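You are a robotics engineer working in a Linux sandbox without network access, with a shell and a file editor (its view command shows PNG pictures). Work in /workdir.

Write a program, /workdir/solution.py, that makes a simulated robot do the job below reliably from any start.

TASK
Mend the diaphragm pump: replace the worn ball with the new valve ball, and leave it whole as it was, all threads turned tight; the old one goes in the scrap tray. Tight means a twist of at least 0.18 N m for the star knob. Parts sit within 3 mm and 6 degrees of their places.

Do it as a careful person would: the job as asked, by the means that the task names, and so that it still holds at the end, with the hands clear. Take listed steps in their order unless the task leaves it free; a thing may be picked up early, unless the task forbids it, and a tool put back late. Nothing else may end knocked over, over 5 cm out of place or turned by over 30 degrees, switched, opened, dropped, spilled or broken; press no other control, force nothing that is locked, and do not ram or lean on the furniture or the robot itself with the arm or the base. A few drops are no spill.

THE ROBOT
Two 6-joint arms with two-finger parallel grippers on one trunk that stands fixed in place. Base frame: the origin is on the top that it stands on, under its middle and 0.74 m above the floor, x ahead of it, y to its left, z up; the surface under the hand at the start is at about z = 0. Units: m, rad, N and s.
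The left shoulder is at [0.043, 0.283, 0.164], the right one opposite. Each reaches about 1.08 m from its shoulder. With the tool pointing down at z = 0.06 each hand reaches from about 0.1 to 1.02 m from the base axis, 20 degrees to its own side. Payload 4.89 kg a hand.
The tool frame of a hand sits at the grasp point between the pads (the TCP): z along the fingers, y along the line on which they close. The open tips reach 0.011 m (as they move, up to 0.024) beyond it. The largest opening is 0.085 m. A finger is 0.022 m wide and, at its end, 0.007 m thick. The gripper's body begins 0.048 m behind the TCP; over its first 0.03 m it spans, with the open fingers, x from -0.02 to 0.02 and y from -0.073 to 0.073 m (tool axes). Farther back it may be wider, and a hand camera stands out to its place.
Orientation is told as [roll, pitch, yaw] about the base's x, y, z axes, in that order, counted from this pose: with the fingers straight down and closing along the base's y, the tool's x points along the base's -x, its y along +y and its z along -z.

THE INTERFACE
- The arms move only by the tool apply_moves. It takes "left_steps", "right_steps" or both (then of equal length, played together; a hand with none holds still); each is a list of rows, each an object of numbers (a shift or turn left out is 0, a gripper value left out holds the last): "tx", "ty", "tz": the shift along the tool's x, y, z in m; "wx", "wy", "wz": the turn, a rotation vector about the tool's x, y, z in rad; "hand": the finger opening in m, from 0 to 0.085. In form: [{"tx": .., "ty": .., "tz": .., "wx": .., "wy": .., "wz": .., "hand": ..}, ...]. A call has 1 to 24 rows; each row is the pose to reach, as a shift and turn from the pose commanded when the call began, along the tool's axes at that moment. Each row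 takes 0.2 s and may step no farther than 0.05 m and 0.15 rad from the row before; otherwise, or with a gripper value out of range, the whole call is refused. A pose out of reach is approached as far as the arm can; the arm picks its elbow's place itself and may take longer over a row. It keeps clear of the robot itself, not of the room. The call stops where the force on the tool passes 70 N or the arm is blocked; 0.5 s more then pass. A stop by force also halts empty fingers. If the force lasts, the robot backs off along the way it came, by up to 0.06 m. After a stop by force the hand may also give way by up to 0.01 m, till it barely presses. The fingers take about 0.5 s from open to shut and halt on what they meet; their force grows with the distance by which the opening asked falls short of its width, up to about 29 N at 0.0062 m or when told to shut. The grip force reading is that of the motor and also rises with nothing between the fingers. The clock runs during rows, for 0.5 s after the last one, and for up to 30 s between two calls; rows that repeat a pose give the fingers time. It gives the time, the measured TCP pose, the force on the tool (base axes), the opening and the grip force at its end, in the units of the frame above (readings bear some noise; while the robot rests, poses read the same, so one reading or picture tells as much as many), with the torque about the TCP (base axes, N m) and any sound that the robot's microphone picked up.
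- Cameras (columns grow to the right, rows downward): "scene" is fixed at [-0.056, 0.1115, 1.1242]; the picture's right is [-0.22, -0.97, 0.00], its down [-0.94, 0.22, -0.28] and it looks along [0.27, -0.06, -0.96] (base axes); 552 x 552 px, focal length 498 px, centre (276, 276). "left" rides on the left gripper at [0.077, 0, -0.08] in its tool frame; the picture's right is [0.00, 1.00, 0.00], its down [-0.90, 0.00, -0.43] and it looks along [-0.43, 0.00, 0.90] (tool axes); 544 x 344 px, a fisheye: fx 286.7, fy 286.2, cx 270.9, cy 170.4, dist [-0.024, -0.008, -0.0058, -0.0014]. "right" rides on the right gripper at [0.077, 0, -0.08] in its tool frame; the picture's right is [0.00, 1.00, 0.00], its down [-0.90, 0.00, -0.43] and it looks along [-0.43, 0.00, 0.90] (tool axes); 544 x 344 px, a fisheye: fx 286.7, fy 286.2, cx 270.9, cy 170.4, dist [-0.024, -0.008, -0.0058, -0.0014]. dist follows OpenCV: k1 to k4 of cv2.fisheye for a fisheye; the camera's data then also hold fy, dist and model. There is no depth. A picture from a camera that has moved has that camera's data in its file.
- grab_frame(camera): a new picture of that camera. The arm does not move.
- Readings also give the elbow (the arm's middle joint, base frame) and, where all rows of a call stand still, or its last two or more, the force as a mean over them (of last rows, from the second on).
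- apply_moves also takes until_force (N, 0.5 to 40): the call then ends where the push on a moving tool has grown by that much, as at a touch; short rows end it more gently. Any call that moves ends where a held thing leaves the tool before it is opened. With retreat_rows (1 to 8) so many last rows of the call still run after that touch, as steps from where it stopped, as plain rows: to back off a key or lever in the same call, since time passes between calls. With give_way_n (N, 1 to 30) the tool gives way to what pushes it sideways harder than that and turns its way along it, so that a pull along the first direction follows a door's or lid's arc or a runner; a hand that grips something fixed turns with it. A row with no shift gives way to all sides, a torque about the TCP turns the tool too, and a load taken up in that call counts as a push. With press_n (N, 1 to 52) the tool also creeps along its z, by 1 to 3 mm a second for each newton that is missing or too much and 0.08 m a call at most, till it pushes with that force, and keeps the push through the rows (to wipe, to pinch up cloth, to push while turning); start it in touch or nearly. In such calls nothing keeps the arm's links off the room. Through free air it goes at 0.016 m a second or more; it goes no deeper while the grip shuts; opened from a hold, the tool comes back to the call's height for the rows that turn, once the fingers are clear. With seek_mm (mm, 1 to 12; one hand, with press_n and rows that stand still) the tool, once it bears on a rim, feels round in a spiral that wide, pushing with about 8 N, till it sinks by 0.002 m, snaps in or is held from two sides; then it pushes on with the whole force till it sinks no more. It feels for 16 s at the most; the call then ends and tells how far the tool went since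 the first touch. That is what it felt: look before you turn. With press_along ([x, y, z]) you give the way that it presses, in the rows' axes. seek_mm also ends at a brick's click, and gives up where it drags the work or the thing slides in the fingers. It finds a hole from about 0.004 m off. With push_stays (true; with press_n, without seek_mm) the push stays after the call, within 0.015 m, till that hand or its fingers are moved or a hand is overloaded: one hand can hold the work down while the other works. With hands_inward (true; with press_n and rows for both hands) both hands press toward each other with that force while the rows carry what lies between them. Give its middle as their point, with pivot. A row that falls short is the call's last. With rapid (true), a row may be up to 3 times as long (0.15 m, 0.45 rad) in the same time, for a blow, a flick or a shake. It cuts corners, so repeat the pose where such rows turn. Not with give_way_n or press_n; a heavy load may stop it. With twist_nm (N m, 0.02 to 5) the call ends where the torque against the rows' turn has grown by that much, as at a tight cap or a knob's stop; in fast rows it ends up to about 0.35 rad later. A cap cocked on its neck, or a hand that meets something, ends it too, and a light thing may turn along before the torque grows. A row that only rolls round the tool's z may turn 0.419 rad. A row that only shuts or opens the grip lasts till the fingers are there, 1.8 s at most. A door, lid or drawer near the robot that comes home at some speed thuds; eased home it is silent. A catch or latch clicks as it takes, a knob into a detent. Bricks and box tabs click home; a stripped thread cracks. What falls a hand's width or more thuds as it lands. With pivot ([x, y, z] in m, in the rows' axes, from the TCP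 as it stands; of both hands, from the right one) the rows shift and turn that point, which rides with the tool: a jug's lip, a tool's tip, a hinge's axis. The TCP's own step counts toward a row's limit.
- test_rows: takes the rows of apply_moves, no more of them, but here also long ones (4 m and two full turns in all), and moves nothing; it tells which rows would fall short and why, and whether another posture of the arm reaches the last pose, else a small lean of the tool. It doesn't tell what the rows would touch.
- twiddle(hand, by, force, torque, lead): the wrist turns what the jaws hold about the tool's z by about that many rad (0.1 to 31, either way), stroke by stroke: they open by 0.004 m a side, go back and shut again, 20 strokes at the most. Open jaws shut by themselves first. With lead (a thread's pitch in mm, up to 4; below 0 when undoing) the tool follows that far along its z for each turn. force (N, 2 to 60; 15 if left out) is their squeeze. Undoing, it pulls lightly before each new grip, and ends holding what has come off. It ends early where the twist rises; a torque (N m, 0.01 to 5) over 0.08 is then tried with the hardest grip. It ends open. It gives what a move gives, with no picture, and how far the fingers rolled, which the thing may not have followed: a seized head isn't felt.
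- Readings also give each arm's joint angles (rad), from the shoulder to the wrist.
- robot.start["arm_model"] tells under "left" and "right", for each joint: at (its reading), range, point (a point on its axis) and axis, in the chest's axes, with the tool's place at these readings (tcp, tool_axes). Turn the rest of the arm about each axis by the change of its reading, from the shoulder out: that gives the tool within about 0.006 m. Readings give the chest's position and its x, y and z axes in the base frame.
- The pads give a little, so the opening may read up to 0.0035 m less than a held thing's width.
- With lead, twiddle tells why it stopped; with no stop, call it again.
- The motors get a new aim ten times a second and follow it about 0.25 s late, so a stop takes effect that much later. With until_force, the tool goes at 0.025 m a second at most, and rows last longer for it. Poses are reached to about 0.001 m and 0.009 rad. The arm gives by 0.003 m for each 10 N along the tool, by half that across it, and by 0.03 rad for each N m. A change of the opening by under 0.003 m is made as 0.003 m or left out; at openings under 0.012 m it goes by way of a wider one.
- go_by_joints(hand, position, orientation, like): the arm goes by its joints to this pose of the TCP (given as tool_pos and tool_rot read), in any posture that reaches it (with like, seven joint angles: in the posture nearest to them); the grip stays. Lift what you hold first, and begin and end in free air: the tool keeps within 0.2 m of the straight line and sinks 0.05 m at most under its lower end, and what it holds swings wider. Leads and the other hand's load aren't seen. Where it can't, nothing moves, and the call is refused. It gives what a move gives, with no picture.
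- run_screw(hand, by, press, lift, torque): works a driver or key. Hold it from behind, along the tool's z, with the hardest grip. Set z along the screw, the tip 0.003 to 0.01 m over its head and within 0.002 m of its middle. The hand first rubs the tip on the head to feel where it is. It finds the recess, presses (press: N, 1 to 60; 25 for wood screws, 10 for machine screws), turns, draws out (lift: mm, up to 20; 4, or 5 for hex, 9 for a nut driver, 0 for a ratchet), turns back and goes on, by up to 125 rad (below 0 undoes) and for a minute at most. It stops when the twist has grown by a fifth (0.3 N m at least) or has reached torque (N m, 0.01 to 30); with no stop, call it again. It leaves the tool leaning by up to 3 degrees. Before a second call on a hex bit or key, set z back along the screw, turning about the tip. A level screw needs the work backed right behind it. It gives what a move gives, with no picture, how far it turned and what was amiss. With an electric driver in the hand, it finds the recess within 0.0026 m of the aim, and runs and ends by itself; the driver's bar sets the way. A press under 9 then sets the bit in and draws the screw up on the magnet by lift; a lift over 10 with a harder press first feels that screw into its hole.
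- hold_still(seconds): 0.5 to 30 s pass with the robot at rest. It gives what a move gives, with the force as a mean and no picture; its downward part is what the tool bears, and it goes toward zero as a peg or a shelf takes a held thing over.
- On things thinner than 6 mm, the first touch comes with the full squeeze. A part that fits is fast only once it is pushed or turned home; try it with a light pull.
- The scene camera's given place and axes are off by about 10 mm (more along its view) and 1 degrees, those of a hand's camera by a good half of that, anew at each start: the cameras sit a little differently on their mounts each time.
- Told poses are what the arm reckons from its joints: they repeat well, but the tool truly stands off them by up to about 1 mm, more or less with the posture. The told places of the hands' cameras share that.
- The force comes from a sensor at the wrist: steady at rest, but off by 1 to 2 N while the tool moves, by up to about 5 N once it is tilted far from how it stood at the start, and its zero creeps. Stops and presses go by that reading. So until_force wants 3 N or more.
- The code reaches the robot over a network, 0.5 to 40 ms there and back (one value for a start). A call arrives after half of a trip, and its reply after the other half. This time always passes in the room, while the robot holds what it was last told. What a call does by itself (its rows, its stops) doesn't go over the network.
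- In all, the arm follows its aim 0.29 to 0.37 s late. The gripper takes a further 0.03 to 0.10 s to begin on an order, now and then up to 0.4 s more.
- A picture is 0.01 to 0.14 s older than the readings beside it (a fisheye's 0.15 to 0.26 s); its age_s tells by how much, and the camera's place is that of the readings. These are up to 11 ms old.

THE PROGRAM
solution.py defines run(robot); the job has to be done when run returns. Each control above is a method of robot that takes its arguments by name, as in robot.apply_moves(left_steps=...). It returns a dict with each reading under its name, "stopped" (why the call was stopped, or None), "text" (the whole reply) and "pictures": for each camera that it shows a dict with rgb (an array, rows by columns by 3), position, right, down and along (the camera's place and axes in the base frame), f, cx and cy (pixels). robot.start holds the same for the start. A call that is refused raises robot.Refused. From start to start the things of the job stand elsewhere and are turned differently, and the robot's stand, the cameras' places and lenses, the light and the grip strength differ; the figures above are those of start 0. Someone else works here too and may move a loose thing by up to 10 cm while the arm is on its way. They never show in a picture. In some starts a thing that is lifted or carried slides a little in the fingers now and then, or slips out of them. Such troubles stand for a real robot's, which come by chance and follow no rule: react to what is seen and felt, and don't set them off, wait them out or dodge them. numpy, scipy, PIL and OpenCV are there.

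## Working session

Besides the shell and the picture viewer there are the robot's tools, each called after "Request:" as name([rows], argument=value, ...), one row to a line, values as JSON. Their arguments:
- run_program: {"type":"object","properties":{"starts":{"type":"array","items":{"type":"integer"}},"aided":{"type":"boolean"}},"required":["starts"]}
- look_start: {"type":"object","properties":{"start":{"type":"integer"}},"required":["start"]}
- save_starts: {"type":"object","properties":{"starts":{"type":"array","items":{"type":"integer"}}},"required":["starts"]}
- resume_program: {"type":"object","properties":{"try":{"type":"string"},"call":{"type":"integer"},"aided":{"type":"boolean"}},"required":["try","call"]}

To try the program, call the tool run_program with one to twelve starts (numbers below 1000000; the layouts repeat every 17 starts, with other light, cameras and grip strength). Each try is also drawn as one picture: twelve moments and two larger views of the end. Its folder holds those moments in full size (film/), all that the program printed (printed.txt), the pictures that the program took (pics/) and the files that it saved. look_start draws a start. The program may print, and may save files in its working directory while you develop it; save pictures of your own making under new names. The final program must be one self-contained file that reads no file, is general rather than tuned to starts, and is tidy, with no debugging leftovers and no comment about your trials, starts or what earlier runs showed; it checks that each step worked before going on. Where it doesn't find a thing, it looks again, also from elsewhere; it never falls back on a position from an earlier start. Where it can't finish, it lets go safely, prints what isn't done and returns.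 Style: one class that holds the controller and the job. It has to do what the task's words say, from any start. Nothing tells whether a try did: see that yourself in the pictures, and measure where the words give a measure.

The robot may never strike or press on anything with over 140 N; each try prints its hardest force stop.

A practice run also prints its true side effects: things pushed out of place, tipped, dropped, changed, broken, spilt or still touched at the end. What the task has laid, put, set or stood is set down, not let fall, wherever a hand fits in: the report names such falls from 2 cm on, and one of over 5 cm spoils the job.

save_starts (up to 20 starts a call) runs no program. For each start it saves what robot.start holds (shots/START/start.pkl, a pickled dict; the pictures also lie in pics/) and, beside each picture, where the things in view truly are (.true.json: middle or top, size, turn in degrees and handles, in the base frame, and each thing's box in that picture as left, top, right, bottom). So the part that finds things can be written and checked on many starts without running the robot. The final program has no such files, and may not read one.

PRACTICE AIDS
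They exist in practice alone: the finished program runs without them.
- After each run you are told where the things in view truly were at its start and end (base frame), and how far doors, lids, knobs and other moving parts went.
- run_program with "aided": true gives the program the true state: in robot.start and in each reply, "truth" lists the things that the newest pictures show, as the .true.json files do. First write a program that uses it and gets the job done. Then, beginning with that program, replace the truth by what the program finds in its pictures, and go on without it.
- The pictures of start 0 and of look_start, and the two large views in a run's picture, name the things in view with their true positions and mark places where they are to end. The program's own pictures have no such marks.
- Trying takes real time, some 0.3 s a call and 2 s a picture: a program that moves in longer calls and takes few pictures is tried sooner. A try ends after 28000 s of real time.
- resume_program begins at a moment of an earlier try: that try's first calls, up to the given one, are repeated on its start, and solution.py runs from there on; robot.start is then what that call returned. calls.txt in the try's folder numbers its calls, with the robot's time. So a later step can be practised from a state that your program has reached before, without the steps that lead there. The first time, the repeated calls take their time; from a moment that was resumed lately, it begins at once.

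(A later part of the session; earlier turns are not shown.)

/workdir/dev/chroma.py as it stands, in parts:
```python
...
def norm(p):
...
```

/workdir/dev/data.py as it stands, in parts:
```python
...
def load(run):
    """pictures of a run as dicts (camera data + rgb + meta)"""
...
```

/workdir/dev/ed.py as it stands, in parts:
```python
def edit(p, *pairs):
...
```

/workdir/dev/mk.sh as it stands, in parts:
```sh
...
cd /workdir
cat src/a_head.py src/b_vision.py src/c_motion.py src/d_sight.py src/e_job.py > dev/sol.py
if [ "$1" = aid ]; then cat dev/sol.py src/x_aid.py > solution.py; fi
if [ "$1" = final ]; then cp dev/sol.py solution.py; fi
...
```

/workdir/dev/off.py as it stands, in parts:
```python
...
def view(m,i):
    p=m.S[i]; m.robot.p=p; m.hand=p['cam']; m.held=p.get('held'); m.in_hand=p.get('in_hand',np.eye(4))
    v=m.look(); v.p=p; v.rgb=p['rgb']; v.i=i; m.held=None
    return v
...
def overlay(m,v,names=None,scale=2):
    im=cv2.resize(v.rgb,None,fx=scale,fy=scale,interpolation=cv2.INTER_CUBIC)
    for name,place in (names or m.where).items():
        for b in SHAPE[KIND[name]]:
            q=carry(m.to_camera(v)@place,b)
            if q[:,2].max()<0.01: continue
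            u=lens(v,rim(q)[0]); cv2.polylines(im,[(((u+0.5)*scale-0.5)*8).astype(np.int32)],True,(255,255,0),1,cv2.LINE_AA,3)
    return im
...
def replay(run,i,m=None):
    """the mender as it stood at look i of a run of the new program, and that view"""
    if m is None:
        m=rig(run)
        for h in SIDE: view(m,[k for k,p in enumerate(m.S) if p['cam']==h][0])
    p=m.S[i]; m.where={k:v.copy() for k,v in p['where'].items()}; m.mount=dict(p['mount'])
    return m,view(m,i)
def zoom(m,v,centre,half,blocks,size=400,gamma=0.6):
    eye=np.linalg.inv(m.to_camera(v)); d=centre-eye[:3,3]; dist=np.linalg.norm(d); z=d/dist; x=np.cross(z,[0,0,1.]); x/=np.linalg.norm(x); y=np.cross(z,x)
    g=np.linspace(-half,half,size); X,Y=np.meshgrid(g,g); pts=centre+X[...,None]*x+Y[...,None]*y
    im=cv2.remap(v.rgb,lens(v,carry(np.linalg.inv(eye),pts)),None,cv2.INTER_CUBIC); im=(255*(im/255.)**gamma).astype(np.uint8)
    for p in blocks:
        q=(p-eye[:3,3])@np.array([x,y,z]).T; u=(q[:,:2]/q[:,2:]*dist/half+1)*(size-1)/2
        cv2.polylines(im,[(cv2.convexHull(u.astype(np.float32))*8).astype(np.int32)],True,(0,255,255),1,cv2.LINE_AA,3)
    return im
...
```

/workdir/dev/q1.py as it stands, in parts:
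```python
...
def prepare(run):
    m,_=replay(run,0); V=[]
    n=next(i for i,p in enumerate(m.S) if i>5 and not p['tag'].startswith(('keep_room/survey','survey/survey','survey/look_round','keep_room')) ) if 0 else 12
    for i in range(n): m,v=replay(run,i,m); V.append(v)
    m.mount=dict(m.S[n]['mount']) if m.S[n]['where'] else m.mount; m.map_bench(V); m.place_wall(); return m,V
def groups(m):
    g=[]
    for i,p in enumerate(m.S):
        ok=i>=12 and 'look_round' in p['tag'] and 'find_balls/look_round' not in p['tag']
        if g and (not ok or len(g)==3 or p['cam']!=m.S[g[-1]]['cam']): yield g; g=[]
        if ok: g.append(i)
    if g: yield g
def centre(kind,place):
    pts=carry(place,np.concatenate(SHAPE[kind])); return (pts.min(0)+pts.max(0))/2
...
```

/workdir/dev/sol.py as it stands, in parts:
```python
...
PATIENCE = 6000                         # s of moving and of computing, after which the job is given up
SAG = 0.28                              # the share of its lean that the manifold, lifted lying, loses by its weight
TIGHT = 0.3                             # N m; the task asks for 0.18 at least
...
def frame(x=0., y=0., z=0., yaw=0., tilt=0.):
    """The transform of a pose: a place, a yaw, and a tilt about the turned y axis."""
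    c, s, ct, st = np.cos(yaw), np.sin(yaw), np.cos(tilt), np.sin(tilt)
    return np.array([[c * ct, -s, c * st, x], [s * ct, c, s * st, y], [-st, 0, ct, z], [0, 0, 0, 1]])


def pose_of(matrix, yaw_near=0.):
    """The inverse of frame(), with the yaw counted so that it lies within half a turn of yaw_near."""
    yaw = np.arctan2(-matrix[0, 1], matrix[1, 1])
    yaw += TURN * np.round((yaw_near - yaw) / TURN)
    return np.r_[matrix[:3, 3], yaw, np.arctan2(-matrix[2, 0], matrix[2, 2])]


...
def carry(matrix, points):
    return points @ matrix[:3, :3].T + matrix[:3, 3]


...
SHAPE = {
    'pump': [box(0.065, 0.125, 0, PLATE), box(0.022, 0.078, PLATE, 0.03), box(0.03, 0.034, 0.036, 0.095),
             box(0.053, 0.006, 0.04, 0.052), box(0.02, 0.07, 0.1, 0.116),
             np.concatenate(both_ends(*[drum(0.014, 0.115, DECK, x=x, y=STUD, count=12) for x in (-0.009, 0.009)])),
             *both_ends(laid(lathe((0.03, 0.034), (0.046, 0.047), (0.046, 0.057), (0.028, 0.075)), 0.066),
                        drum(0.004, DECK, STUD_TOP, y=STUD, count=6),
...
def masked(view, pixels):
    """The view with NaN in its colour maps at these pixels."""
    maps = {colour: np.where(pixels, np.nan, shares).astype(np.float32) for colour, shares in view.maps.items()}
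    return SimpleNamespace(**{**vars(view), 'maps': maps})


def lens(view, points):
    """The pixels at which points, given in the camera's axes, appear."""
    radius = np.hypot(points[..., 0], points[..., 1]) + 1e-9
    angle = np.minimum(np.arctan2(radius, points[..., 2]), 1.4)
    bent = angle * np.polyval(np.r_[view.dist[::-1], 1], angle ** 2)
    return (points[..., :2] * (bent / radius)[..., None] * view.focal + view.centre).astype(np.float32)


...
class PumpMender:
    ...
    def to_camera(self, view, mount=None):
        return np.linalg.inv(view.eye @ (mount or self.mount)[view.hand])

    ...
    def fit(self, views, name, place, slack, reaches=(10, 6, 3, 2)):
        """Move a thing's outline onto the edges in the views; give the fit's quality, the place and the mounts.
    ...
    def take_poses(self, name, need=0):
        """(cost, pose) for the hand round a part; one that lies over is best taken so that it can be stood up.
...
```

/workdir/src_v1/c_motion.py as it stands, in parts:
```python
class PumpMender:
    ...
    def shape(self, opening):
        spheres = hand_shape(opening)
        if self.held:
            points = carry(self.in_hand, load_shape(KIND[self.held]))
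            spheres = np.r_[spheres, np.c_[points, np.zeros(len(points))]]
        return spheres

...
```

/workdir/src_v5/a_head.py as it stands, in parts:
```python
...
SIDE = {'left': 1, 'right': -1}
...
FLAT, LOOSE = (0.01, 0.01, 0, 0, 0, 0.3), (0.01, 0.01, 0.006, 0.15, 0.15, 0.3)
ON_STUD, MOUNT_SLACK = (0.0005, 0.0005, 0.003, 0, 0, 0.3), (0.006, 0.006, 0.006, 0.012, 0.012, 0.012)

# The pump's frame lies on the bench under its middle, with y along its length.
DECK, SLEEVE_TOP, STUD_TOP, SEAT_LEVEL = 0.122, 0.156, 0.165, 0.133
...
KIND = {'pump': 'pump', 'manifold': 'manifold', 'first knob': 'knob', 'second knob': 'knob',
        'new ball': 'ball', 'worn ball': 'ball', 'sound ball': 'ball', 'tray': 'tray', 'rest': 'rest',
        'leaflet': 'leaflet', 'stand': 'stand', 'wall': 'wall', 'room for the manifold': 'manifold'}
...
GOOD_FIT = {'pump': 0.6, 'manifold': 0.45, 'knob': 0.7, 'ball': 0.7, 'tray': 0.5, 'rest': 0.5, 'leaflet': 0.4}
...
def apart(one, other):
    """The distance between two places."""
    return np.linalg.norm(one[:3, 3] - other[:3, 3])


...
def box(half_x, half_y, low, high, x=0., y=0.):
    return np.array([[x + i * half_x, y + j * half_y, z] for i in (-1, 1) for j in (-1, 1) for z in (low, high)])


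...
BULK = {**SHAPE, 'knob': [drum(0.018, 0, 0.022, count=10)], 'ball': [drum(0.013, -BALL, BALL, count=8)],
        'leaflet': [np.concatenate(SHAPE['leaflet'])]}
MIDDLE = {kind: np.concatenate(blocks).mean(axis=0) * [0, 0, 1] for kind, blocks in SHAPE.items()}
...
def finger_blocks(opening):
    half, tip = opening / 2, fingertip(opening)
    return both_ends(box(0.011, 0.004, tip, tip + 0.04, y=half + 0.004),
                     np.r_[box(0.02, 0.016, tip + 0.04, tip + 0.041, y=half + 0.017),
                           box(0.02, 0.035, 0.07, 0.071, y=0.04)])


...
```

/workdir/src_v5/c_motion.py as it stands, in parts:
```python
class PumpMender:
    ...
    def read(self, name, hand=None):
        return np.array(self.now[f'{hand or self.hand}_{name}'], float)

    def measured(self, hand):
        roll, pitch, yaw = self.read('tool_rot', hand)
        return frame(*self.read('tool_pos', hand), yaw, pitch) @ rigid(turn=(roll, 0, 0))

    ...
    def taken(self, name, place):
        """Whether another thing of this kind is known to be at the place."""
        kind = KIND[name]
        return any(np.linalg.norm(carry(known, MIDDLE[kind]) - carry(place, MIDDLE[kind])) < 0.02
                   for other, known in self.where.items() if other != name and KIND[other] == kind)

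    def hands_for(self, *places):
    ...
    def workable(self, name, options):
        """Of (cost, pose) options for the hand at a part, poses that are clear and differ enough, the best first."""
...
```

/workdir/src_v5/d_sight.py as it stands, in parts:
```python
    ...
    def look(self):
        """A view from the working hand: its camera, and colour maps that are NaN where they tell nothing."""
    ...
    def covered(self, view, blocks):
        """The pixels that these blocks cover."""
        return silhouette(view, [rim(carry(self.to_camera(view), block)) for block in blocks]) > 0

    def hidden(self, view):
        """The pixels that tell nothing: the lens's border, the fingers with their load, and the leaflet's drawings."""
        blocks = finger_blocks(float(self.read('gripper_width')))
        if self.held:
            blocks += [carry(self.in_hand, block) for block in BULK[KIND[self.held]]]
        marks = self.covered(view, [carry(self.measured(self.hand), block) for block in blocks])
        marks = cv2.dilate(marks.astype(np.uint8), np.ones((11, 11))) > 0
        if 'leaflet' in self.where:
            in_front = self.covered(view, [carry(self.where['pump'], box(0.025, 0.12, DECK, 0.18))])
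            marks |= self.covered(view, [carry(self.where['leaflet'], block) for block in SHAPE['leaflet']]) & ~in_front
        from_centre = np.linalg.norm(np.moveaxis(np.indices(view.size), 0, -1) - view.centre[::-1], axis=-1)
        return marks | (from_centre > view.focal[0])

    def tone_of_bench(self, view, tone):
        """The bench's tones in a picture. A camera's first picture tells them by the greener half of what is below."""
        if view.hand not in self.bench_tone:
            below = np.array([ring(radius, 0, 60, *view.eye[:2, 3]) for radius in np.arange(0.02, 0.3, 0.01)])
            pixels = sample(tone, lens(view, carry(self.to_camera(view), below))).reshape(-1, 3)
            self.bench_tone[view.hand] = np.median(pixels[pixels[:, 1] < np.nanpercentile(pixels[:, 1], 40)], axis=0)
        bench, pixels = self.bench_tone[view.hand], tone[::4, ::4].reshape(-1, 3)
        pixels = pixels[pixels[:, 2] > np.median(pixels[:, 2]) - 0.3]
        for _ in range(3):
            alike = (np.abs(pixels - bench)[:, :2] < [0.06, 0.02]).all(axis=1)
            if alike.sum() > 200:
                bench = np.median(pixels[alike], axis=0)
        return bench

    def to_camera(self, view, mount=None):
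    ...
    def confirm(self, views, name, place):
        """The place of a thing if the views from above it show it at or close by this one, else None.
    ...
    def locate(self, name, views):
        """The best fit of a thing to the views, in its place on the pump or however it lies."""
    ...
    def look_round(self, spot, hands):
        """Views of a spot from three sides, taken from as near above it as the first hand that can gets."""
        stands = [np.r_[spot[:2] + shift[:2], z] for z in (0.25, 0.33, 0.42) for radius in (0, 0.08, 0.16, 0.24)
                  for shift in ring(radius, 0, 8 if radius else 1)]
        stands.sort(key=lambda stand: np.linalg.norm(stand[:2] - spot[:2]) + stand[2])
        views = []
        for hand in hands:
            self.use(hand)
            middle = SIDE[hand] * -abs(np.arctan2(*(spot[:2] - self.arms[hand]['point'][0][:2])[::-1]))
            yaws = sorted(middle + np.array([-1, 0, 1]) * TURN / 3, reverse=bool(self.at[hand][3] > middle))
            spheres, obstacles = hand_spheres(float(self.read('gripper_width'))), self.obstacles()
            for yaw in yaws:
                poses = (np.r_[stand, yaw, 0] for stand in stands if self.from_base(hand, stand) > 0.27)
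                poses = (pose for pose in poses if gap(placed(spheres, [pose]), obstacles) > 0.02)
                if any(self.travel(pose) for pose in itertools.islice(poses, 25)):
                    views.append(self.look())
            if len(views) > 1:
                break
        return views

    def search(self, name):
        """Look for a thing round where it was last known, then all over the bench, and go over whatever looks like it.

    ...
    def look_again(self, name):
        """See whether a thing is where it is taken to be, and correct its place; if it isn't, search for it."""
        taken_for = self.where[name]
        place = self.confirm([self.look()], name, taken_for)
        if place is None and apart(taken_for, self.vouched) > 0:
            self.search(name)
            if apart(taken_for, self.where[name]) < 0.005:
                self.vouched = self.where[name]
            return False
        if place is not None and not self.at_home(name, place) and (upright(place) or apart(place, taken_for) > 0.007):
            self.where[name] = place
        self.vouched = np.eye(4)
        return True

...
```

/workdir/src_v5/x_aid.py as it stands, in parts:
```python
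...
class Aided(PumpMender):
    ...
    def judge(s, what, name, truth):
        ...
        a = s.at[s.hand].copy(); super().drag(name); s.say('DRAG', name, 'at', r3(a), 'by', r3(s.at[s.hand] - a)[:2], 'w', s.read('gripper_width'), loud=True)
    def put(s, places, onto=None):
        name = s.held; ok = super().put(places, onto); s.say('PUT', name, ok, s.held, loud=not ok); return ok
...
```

```bash
cd /workdir && awk '$1>808 && $1<892' runs/030_start177/log.txt | grep -E "SEARCH|FOUND|HOVER|TAKE|PUT|AGAIN|DRAG" | cut -c1-170; cd dev; cat > /tmp/h4.py <<'EOF'
from q1 import *
run='030_start169'
m,_=prepare(run)
idx=[i for i,p in enumerate(m.S) if 735<p['clock']<752]
print(idx,{k:np.round(v[:3,3],3).tolist() for k,v in m.S[idx[0]]['where'].items()})
ims=[]
for i in idx[-3:]:
    m,v=replay(run,i,m); P=frame(0.268,-0.074,0.0125)
    ims.append(zoom(m,v,P[:3,3],0.06,[carry(P,b) for b in SHAPE['ball']]))
run='030_start177'
m,_=prepare(run)
idx=[i for i,p in enumerate(m.S) if 798<p['clock']<830]
print(idx,[m.S[i]['clock'] for i in idx])
for i in idx:
    print([ (t['centre'],t.get('yaw'),t.get('tilt')) for t in m.S[i]['truth'] if 'manifold' in t['name']])
a=np.hstack(ims); b=np.hstack([m.S[idx[0]]['rgb'],m.S[idx[-1]]['rgb']]); b=np.pad(b,((0,0),(0,a.shape[1]-b.shape[1]),(0,0)))
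cv2.imwrite('../v/c30.png',np.vstack([a,b])[...,::-1])
EOF
PYTHONPATH=.:$PYTHONPATH python3 /tmp/h4.py
```

```text
 808.7 TAKE manifold False BALKED
 824.2 FOUND new ball [0.164, 0.0, 0.133] err [-0.6, 0.3, 0.0] yaw -0.0 tilt 0/4 []
 824.2 FOUND sound ball [0.164, 0.1, 0.133] err [-0.7, 0.3, 0.0] yaw -0.0 tilt 0/0 []
 830.1 HOVER manifold left held None [0.338, 0.219, 0.056, -1.237, 0.0]
 831.1 SEARCH manifold [0.338, 0.219, 0.0] [(-0.25, 1.0)]
 847.1 FOUND after 3 manifold [0.326, 0.245, 0.0] err [-0.7, 0.3, 0.0] yaw -0.4 tilt 0/0 [(0.67, 1.0), (0.42, -1.0)]
 847.1 TAKE manifold False 
 869.3 FOUND new ball [0.164, 0.0, 0.133] err [-0.6, 0.3, 0.0] yaw -0.0 tilt 0/4 []
 869.3 FOUND sound ball [0.164, 0.1, 0.133] err [-0.7, 0.3, 0.0] yaw -0.0 tilt 0/0 []
 875.5 HOVER manifold left held None [0.326, 0.245, 0.056, -1.194, 0.0]
 876.5 AGAIN manifold [0.326, 0.245, 0.0] err [-0.6, 0.1, 0.0] yaw -0.1 tilt 0/0 [(0.69, 1.0)]
 883.9 TAKE manifold True 
 891.3 SEARCH manifold [0.271, 0.14, 0.0] []
[67, 68, 69] {'stand': [0.0, 0.0, 0.0], 'pump': [0.166, 0.05, 0.0], 'manifold': [0.391, 0.089, 0.021], 'leaflet': [0.455, -0.017, 0.0], 'wall': [0.708, 0.032, 0.0], 'rest': [0.141, -0.205, 0.0], 'first knob': [0.334, 0.116, 0.0], 'second knob': [0.27, -0.082, 0.0], 'tray': [0.261, -0.209, 0.0], 'new ball': [0.28, 0.015, 0.013], 'worn ball': [0.261, -0.208, 0.017], 'sound ball': [0.166, 0.1, 0.133]}
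[70, 71, 72, 73] [799.5, 813.4, 818.8, 824.2]
[([0.339, 0.218, 0.027], -71.0, 0)]
[([0.327, 0.245, 0.027], -68.0, 0)]
[([0.327, 0.245, 0.027], -68.0, 0)]
[([0.327, 0.245, 0.027], -68.0, 0)]
```

View /workdir/v/c30.png

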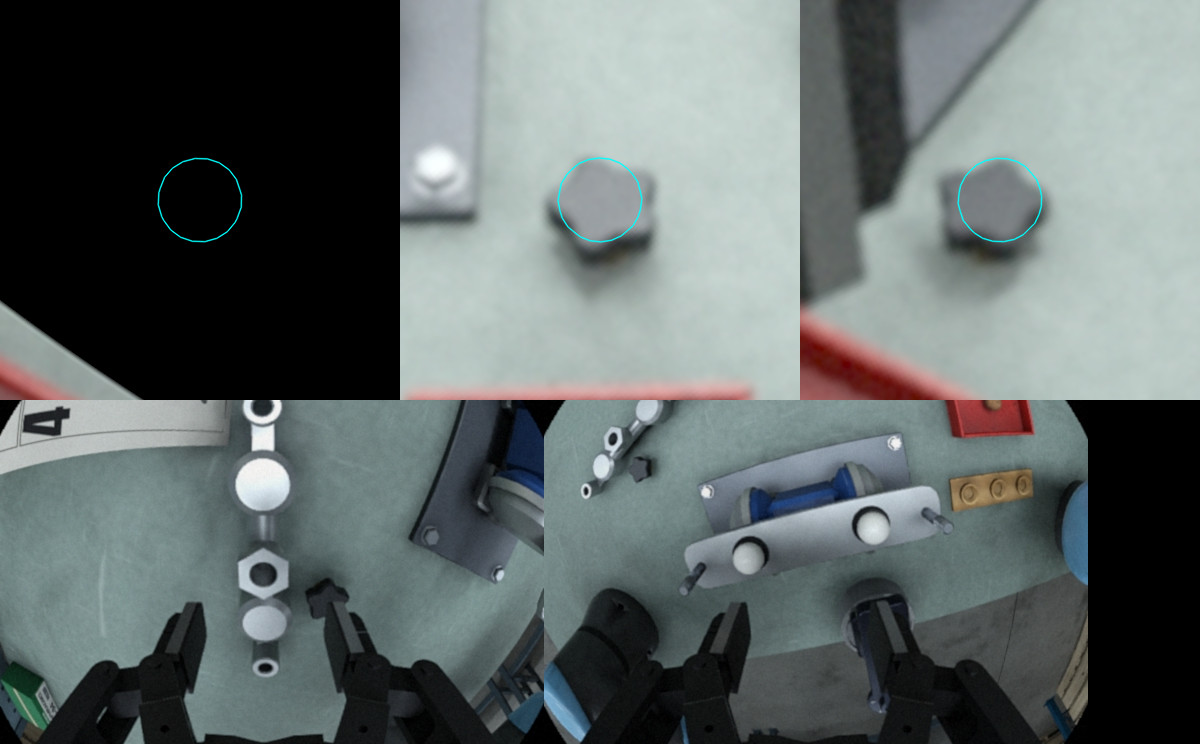

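```bash
cd /workdir/dev; cat > /tmp/h4.py <<'EOF'
from q1 import *
ims=[]
for run,c,t0,t1 in (('030_start171',(0.31,0.036,0.02),408,470),('029_start162',(0.404,0.115,0.02),372,450),('030_start169',(0.363,0.094,0.02),372,440)):
    m,_=prepare(run)
    idx=[i for i,p in enumerate(m.S) if t0<p['clock']<t1 and p['cam']!='scene']
    row=[]
    for i in idx:
        m,v=replay(run,i,m); u=lens(v,carry(m.to_camera(v),np.array([c])))[0]
        if 60<u[0]<480 and 30<u[1]<250 and len(row)<4:
            L=m.where['leaflet']
            row.append(zoom(m,v,np.array(c),0.14,[carry(L,b) for b in SHAPE['leaflet'][:1]]))
    while len(row)<4: row.append(np.zeros((400,400,3),np.uint8))
    ims.append(np.hstack(row))
cv2.imwrite('../v/c31.png',np.vstack(ims)[...,::-1])
EOF
PYTHONPATH=.:$PYTHONPATH python3 /tmp/h4.py
```

```text
(no output)
```

View /workdir/v/c31.png

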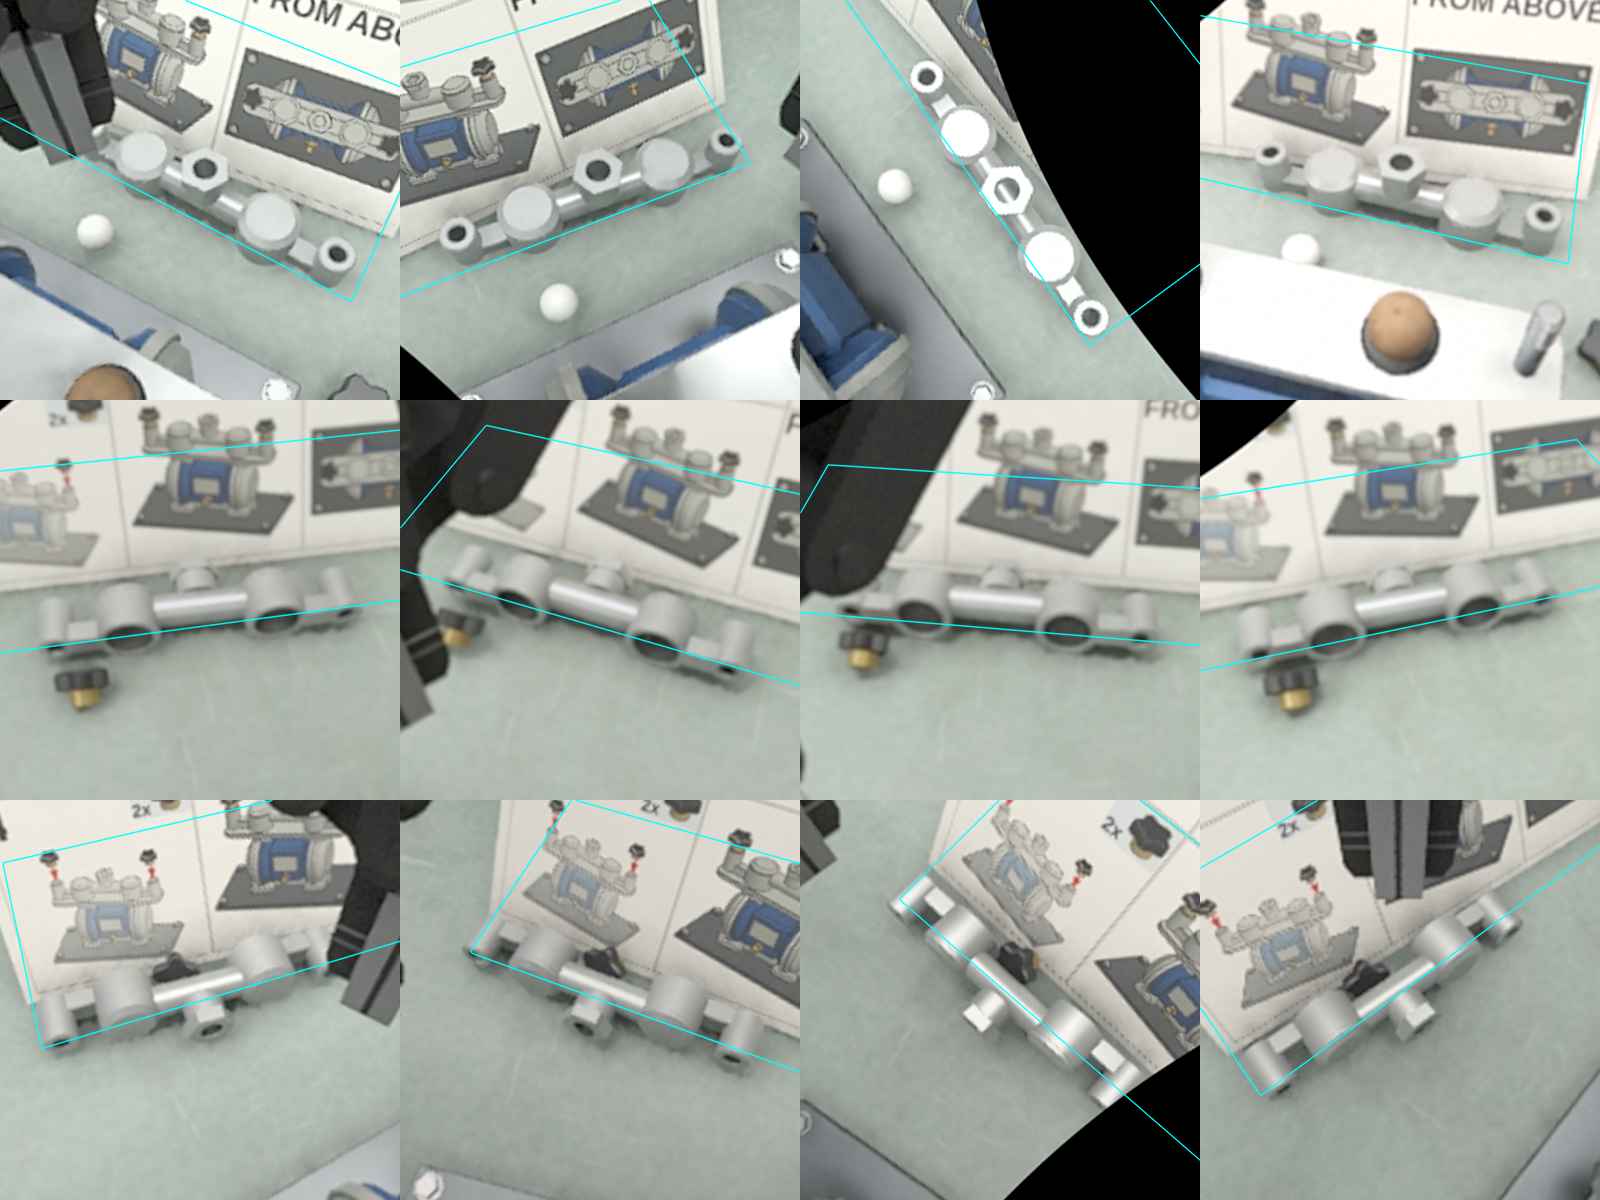

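```bash
cd /workdir/dev; cat > /tmp/h5.py <<'EOF'
from q1 import *
run='030_start171'
m,_=prepare(run)
t=[t for p in m.S for t in (p['truth'] or []) if t['name']=='leaflet'][0]; print(t)
L=m.S[20]['where']['leaflet']; print(np.round(pose_of(L),4))
cands=[]
for i,p in enumerate(m.S):
    if p['cam']=='scene' or i<6 or not p['where']: continue
    m,v=replay(run,i,m)
    pts=carry(L,np.concatenate(SHAPE['leaflet'][:2])); q=carry(m.to_camera(v),pts); u=lens(v,q)
    ins=((u[:,0]>10)&(u[:,0]<534)&(u[:,1]>5)&(u[:,1]<290)).mean()
    e=carry(np.linalg.inv(L),v.eye[:3,3])
    if ins>0.7: cands.append((i,ins,np.round(e,2)))
for c in cands: print(c)
pickle.dump(cands,open('/tmp/cands.pkl','wb'))
EOF
PYTHONPATH=.:$PYTHONPATH python3 /tmp/h5.py | head -50
```

```text
{'name': 'leaflet', 'centre': [0.402, 0.121, 0.133], 'size': [0.42, 0.193, 0.265], 'yaw': -92.0, 'tilt': 0, 'foot_top_z': [0.0, 0.265]}
[ 0.4029  0.1213  0.     -0.0371 -0.    ]
```

```bash
cd /workdir/dev; cat > /tmp/h5.py <<'EOF'
from q1 import *
run='029_start162'
m,_=prepare(run)
L=m.S[20]['where']['leaflet']; print(np.round(pose_of(L),4))
cands=[]
for i,p in enumerate(m.S):
    if p['cam']=='scene' or i<12 or not p['where']: continue
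    m,v=replay(run,i,m)
    pts=carry(L,np.array([[x,y,z] for y in (-.21,.21) for x,z in ((-.07,0),(.045,.265),(.09,0))])); q=carry(m.to_camera(v),pts); u=lens(v,q)
    ins=((u[:,0]>25)&(u[:,0]<520)&(u[:,1]>5)&(u[:,1]<300))
    e=carry(np.linalg.inv(L),v.eye[:3,3])
    if ins.sum()>=3: cands.append((i,ins.astype(int).tolist(),np.round(e,2).tolist(),v))
seen=[];ims=[]
for i,ins,e,v in sorted(cands,key=lambda c:-sum(c[1])):
    if all(np.linalg.norm(np.subtract(e,o))>0.17 for o in seen) and len(ims)<6:
        seen.append(e); print(i,ins,e); ims.append(cv2.resize(overlay(m,v,{'leaflet':L},2),None,fx=0.8,fy=0.8,interpolation=cv2.INTER_AREA))
while len(ims)<6: ims.append(ims[0]*0)
cv2.imwrite('../v/c32.png',np.vstack([np.hstack(ims[k:k+2]) for k in (0,2,4)])[...,::-1])
EOF
PYTHONPATH=.:$PYTHONPATH python3 /tmp/h5.py | head -50
```

```text
[ 0.4913  0.0899  0.     -0.0091 -0.    ]
37 [1, 0, 1, 1, 0, 1] [-0.24, 0.26, 0.33]
75 [1, 0, 1, 1, 0, 1] [-0.18, -0.12, 0.33]
19 [1, 0, 1, 1, 0, 0] [-0.32, 0.07, 0.33]
43 [1, 0, 1, 1, 0, 0] [-0.22, -0.39, 0.33]
45 [0, 0, 0, 1, 1, 1] [0.12, 0.22, 0.33]
51 [1, 0, 0, 1, 0, 1] [-0.24, 0.46, 0.33]
```

View /workdir/v/c32.png

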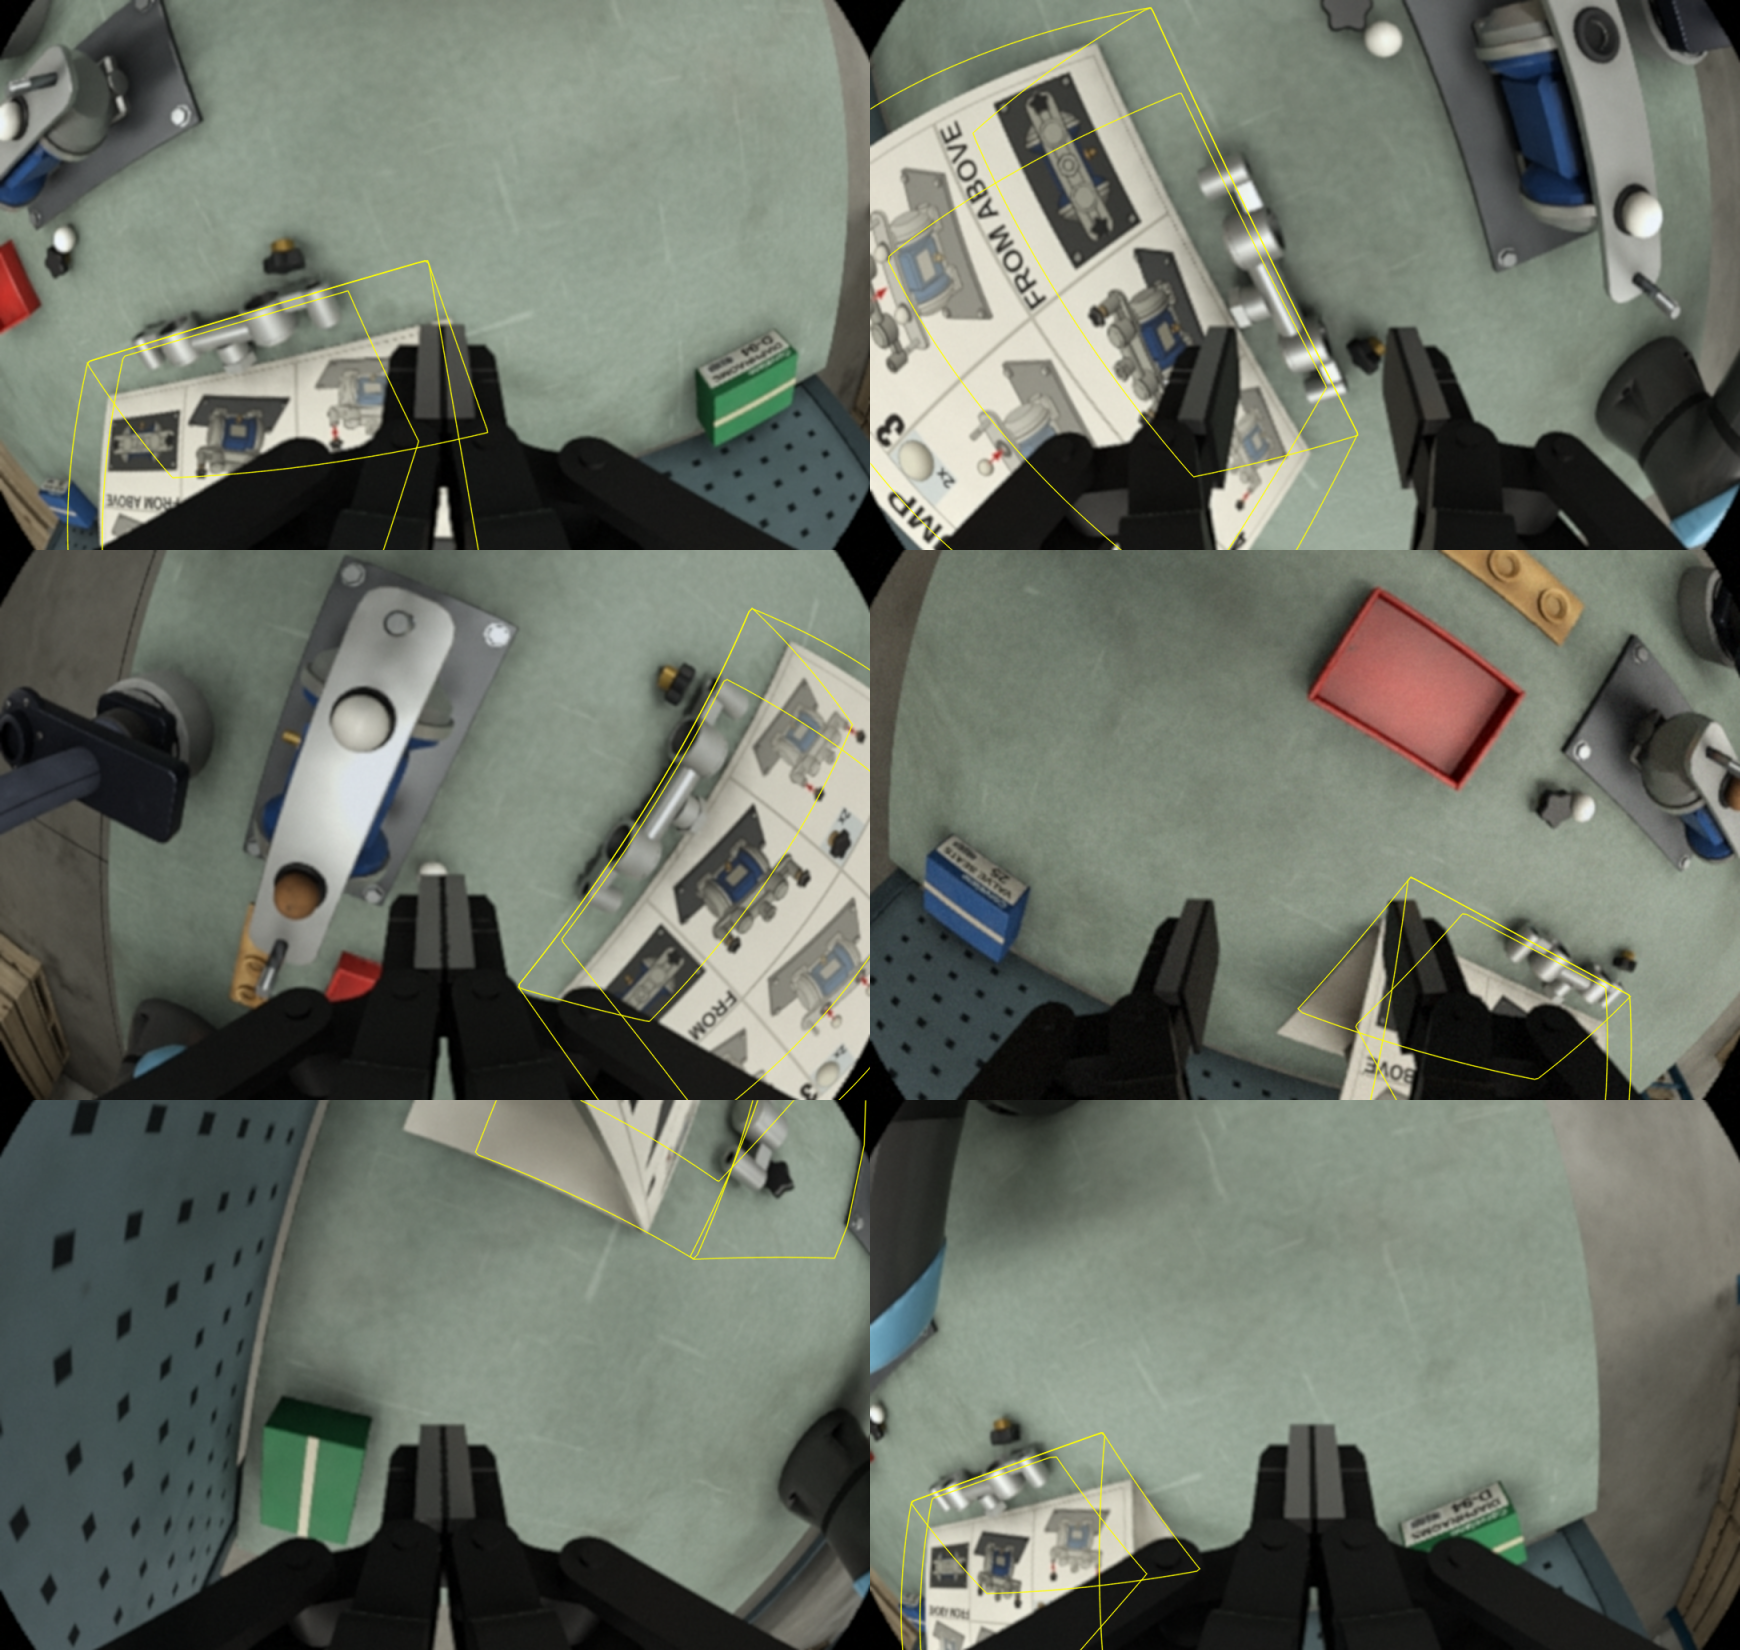

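```bash
cd /workdir/dev; cat > /tmp/h6.py <<'EOF'
import pickle,glob,numpy as np
for f in sorted(glob.glob('/workdir/runs/02[6789]_*/meta.pkl')+glob.glob('/workdir/runs/030_*/meta.pkl')):
    S=pickle.load(open(f,'rb'))
    ts=[(round(p['clock']),t['centre'][:2],t['yaw']) for p in S for t in (p['truth'] or []) if t['name']=='leaflet']
    if ts:
        d=max(ts,key=lambda t:np.linalg.norm(np.subtract(t[1],ts[0][1])))
        dist=np.linalg.norm(np.subtract(d[1],ts[0][1]))
        if dist>0.003: print(f.split('/')[-2],ts[0],d,'moved %.3f'%dist,len(ts))
EOF
python3 /tmp/h6.py; cat > /tmp/h5.py <<'EOF'
from q1 import *
ims=[]
for run in ('029_start162','030_start171','030_start169'):
  m,_=prepare(run)
  L=m.S[20]['where']['leaflet']; best=[]
  for i in range(12):
    m,v=replay(run,i,m)
    pts=carry(L,np.array([[-.0965,y,0] for y in np.linspace(-.21,.21,9)])); u=lens(v,carry(m.to_camera(v),pts))
    best.append((((u[:,0]>25)&(u[:,0]<520)&(u[:,1]>5)&(u[:,1]<200)).sum(),i,v))
  v=max(best,key=lambda b:b[:2])[2]; m.mount=dict(m.S[20]['mount']); ims.append(overlay(m,v,{'leaflet':L},1))
cv2.imwrite('../v/c33.png',np.hstack(ims)[...,::-1])
EOF
PYTHONPATH=.:$PYTHONPATH python3 /tmp/h5.py
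```

```text
028_start145 (16, [0.49, 0.089], -90.0) (421, [0.495, 0.088], -91.0) moved 0.005 237
028_start148 (8, [0.424, 0.146], -78.0) (470, [0.466, 0.151], -86.0) moved 0.042 207
028_start154 (8, [0.402, 0.121], -92.0) (572, [0.41, 0.127], -90.0) moved 0.010 188
029_start157 (16, [0.487, -0.021], -79.0) (417, [0.49, -0.021], -80.0) moved 0.003 153
029_start159 (14, [0.522, 0.187], -90.0) (584, [0.563, 0.196], -82.0) moved 0.042 75
029_start162 (15, [0.49, 0.089], -90.0) (371, [0.541, 0.091], -91.0) moved 0.051 92
029_start166 (11, [0.461, 0.079], -89.0) (532, [0.466, 0.079], -90.0) moved 0.005 46
030_start169 (17, [0.454, -0.016], -99.0) (372, [0.478, -0.022], -102.0) moved 0.025 301
030_start170 (16, [0.478, -0.053], -97.0) (514, [0.496, -0.056], -101.0) moved 0.018 111
030_start171 (7, [0.402, 0.121], -92.0) (1152, [0.442, 0.12], -83.0) moved 0.040 96
030_start172 (15, [0.517, 0.139], -83.0) (568, [0.582, 0.155], -82.0) moved 0.067 51
030_start177 (35, [0.522, -0.026], -76.0) (357, [0.527, -0.027], -77.0) moved 0.005 95
```

View /workdir/v/c33.png

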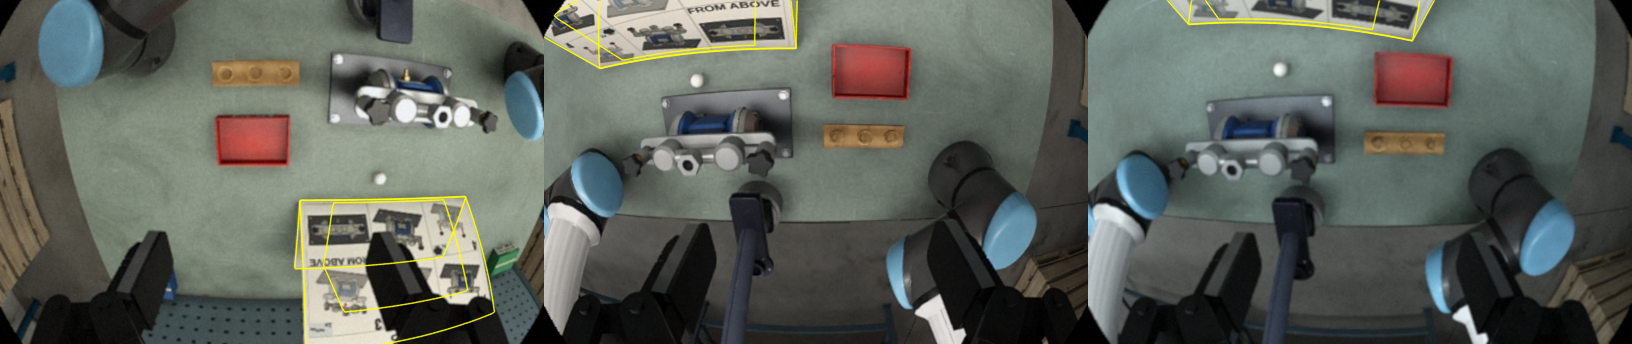

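```bash
cd /workdir/dev; cat > /tmp/h7.py <<'EOF'
from q1 import *
def track(m,V,L):
    fits=[m.fit(V,'leaflet',L@frame(x=x),(0.02,0.02,0,0,0,0.3),(20,12,6,3,2)) for x in (0,0.03,0.06)]
    return max(fits,key=lambda f:f.quality),fits
for run in sys.argv[1:]:
    m,_=prepare(run); L0=m.S[20]['where'].get('leaflet')
    if L0 is None: print(run,'no leaflet'); continue
    n=0; T=None; out=[]
    for g in groups(m):
        if len(g)<2 or not any(k in m.S[g[0]]['tag'] for k in ('search',)): continue
        V=[]
        for i in g:
            p=m.S[i]; m.where={k:v.copy() for k,v in p['where'].items() if k!='leaflet'}; m.mount=dict(p['mount']); V.append(view(m,i))
        ts=[t for p in m.S[g[0]-1:] for t in (p['truth'] or []) if t['name']=='leaflet']
        if not ts: continue
        t=ts[0]; T=frame(*t['centre'][:2],0,np.radians(t['yaw']+90*(1 if t['yaw']<0 else 1)))
        t0=time.time(); f,fs=track(m,V,L0); dt=time.time()-t0
        front=np.array([[-.0965,-.21,0],[-.0965,.21,0]])
        if T[0,0]*L0[0,0]<0: T=T@frame(yaw=np.pi)
        e=lambda P:np.linalg.norm(carry(P,front)-carry(T,front),axis=1).max()*1000
        out.append('%.2f:%.0f'%(f.quality,e(f.place)))
        n+=1
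        if n>=9: break
    print(run,'moved %.0f'%e(L0) if T is not None else '',' '.join(out),'%.1fs'%dt if out else '',flush=True)
EOF
PYTHONPATH=.:$PYTHONPATH python3 /tmp/h7.py 028_start148 028_start154 029_start159 029_start162 030_start169 030_start170 030_start171 030_start172 030_start174 030_start175 030_start176 030_start177 029_start156 029_start160 030_start178 028_start150
```

```text
028_start148 moved 71 0.51:3 0.58:3 0.58:3 0.58:3 0.61:3 0.2s
028_start154 moved 16 0.63:2 0.43:3 0.85:2 0.3s
029_start159 moved 70 0.66:5 0.00:4 0.72:2 0.53:3 0.30:6 0.37:6 0.39:6 0.10:17 0.57:3 0.2s
029_start162 moved 51 0.49:3 0.38:5 0.57:3 0.41:6 0.76:2 0.53:5 0.52:3 0.49:3 0.47:2 0.2s
030_start169 moved 37 0.26:46 0.44:1 0.35:7 0.74:4 0.51:6 0.58:3 0.22:4 0.54:2 0.59:2 0.2s
030_start170 moved 30 0.60:5 0.57:6 0.46:2 0.50:1 0.59:4 0.61:5 0.67:4 0.58:4 0.46:6 0.2s
030_start171 moved 53 0.64:4 0.75:2 0.12:42 0.44:5 0.46:5 0.39:2 0.64:2 0.54:3 0.33:6 0.3s
030_start172 moved 67 0.66:4 0.65:5 0.56:5 0.52:6 0.48:8 0.66:3 0.71:2 0.3s
030_start174 moved 3 0.39:4 0.54:4 0.62:4 0.49:4 0.51:4 0.64:3 0.40:5 0.61:3 0.43:4 0.3s
030_start175 moved 2 0.64:3 0.65:1 0.63:0 0.64:0 0.55:3 0.64:2 0.55:3 0.46:3 0.76:2 0.2s
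030_start176 moved 4 0.75:2 0.82:3 0.58:3 0.61:2 0.78:2 0.64:1 0.65:1 0.83:1 0.62:3 0.2s
030_start177 moved 9 0.40:3 0.31:3 0.40:3 0.42:2 0.64:1 0.63:1 0.63:1 0.40:2 0.44:2 0.2s
029_start156 moved 3 0.46:5 0.57:4 0.2s
029_start160 moved 4 0.64:3 0.62:4 0.51:1 0.57:4 0.63:3 0.2s
030_start178 moved 3 0.23:5 0.26:8 0.24:7 0.19:7 0.2s
028_start150 moved 1 0.35:2 0.37:3 0.49:4 0.41:4 0.40:4 0.40:4 0.46:4 0.56:3 0.55:3 0.2s
```

```bash
cd /workdir/dev && cat > /tmp/e.py <<'EOF'
from ed import edit
edit('src/a_head.py',
("""ON_STUD, MOUNT_SLACK = (0.0005, 0.0005, 0.003, 0, 0, 0.3), (0.006, 0.006, 0.006, 0.012, 0.012, 0.012)
""","""ON_STUD, PUSHED = (0.0005, 0.0005, 0.003, 0, 0, 0.3), (0.02, 0.02, 0, 0, 0, 0.3)
MOUNT_SLACK = (0.006, 0.006, 0.006, 0.012, 0.012, 0.012)
"""))
edit('src/d_sight.py',
(("    def hidden(self, view):", "    def tone_of_bench"),
'''    def hidden(self, view):
        """The pixels that tell nothing: the lens's border, and the fingers with their load."""
        blocks = finger_blocks(float(self.read('gripper_width')))
        if self.held:
            blocks += [carry(self.in_hand, block) for block in BULK[KIND[self.held]]]
        marks = self.covered(view, [carry(self.measured(self.hand), block) for block in blocks])
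        marks = cv2.dilate(marks.astype(np.uint8), np.ones((11, 11))) > 0
        from_centre = np.linalg.norm(np.moveaxis(np.indices(view.size), 0, -1) - view.centre[::-1], axis=-1)
        return marks | (from_centre > view.focal[0])

    def past_leaflet(self, view):
        """The view without the leaflet, whose drawings could pass for the parts."""
        if 'leaflet' not in self.where:
            return view
        leaflet = self.covered(view, [carry(self.where['leaflet'], block) for block in SHAPE['leaflet']])
        in_front = self.covered(view, [carry(self.where['pump'], box(0.025, 0.12, DECK, 0.18))])
        return masked(view, leaflet & ~in_front)

    def follow_leaflet(self, views):
        """Book the leaflet anew if the views show that it has been pushed."""
        place = self.where['leaflet']
        fits = [self.fit(views, 'leaflet', place @ frame(x=x), PUSHED, (20, 12, 6, 3, 2)) for x in (0, 0.03, 0.06)]
        best = max(fits, key=lambda fit: fit.quality)
        if best.quality >= GOOD_FIT['leaflet'] and apart(best.place, place) > 0.008:
            self.where['leaflet'] = best.place

'''),
("""            if len(views) > 1:
                break
        return views
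""","""            if len(views) > 1:
                break
        if len(views) > 1 and 'leaflet' in self.where:
            self.follow_leaflet(views)
        return [self.past_leaflet(view) for view in views]
"""),
("""        place = self.confirm([self.look()], name, taken_for)""","""        place = self.confirm([self.past_leaflet(self.look())], name, taken_for)"""))
edit('src/c_motion.py',
("""        \"\"\"Whether another thing of this kind is known to be at the place.\"\"\"
        kind = KIND[name]
        return any(np.linalg.norm(carry(known, MIDDLE[kind]) - carry(place, MIDDLE[kind])) < 0.02
                   for other, known in self.where.items() if other != name and KIND[other] == kind)
""","""        \"\"\"Whether another thing that could pass for this one is known to be at the place.\"\"\"
        kind = KIND[name]
        alike = ('ball', 'knob') if kind == 'ball' else (kind,)
        return any(np.linalg.norm(carry(known, MIDDLE[KIND[other]]) - carry(place, MIDDLE[kind])) < 0.02
                   for other, known in self.where.items() if other != name and KIND[other] in alike)
"""))
edit('src/x_aid.py',
("""    def put(s, places, onto=None):""","""    def follow_leaflet(s, views):
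        a = s.where['leaflet']; super().follow_leaflet(views)
        if s.where['leaflet'] is not a: s.judge('FOLLOWED by %.3f' % apart(a, s.where['leaflet']), 'leaflet', [t for v in views for t in v.truth])
    def put(s, places, onto=None):"""))
edit('dev/off.py',("    v=m.look(); v.p=p;","    v=m.look(); v.whole=v; v=m.past_leaflet(v); v.p=p;"))
EOF
PYTHONPATH=.:$PYTHONPATH python3 /tmp/e.py; ./mk.sh; cat > /tmp/h8.py <<'EOF'
from q1 import *
for run,name in (('029_start159','manifold'),('029_start162','manifold'),('030_start171','manifold'),('030_start169','manifold'),('030_start169','new ball')):
    m,_=prepare(run); L=m.S[20]['where']['leaflet']; n=0; out=[]; best=None
    for g in groups(m):
        if len(g)<2 or not m.S[g[0]]['tag'].endswith(name) or 'search' not in m.S[g[0]]['tag']: continue
        V=[replay(run,i,m)[1] for i in g]; m.where['leaflet']=L
        m.follow_leaflet([v.whole for v in V]); L=m.where['leaflet']
        W=[m.past_leaflet(v.whole) for v in V]
        f=m.locate(name,W); out.append('%.2f %s'%(f.quality,None if f.place is None else np.round(carry(f.place,MIDDLE[KIND[name]])[:2],2)))
        if best is None or f.quality>best.quality: best=f; where=dict(m.where)
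        n+=1
        if n>=(4 if name=='manifold' else 8): break
    print(run,name,out)
    if name=='manifold':
        m.where=where; m.where[name]=best.place
        for need in range(3):
            for hand in SIDE:
                m.hand=hand; print('   ',need,hand,len(list(itertools.islice(m.workable(name,m.take_poses(name,need)),8))),end='')
        print()
EOF
PYTHONPATH=.:$PYTHONPATH python3 /tmp/h8.py
```

```text
029_start159 manifold ['0.40 [0.2  0.05]', '0.29 [ 0.17 -0.64]', '0.00 None', '0.30 [0.2  0.05]']
    0 left 0    0 right 0    1 left 0    1 right 0    2 left 6    2 right 8
029_start162 manifold ['0.50 [0.4  0.12]', '0.17 [-0.05 -0.22]', '0.60 [0.4  0.12]', '0.16 [-0.05  0.28]']
    0 left 1    0 right 1    1 left 2    1 right 2    2 left 8    2 right 8
030_start171 manifold ['0.29 [0.2  0.05]', '0.14 [-0.05  0.31]', '0.18 [-0.05 -0.26]', '0.30 [ 0.13 -0.65]']
    0 left 0    0 right 6    1 left 0    1 right 8    2 left 0    2 right 8
030_start169 manifold ['0.38 [-0.05 -0.26]', '0.51 [0.37 0.09]', '0.31 [0.37 0.09]', '0.35 [0.37 0.09]']
    0 left 0    0 right 0    1 left 0    1 right 0    2 left 0    2 right 0
030_start169 new ball ['0.39 [ 0.18 -0.04]', '0.44 [ 0.16 -0.05]', '0.32 [0.17 0.13]', '0.40 [0.18 0.14]', '0.36 [0.18 0.08]', '0.40 [ 0.37 -0.65]', '0.39 [ 0.18 -0.01]', '0.31 [ 0.15 -0.05]']
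```

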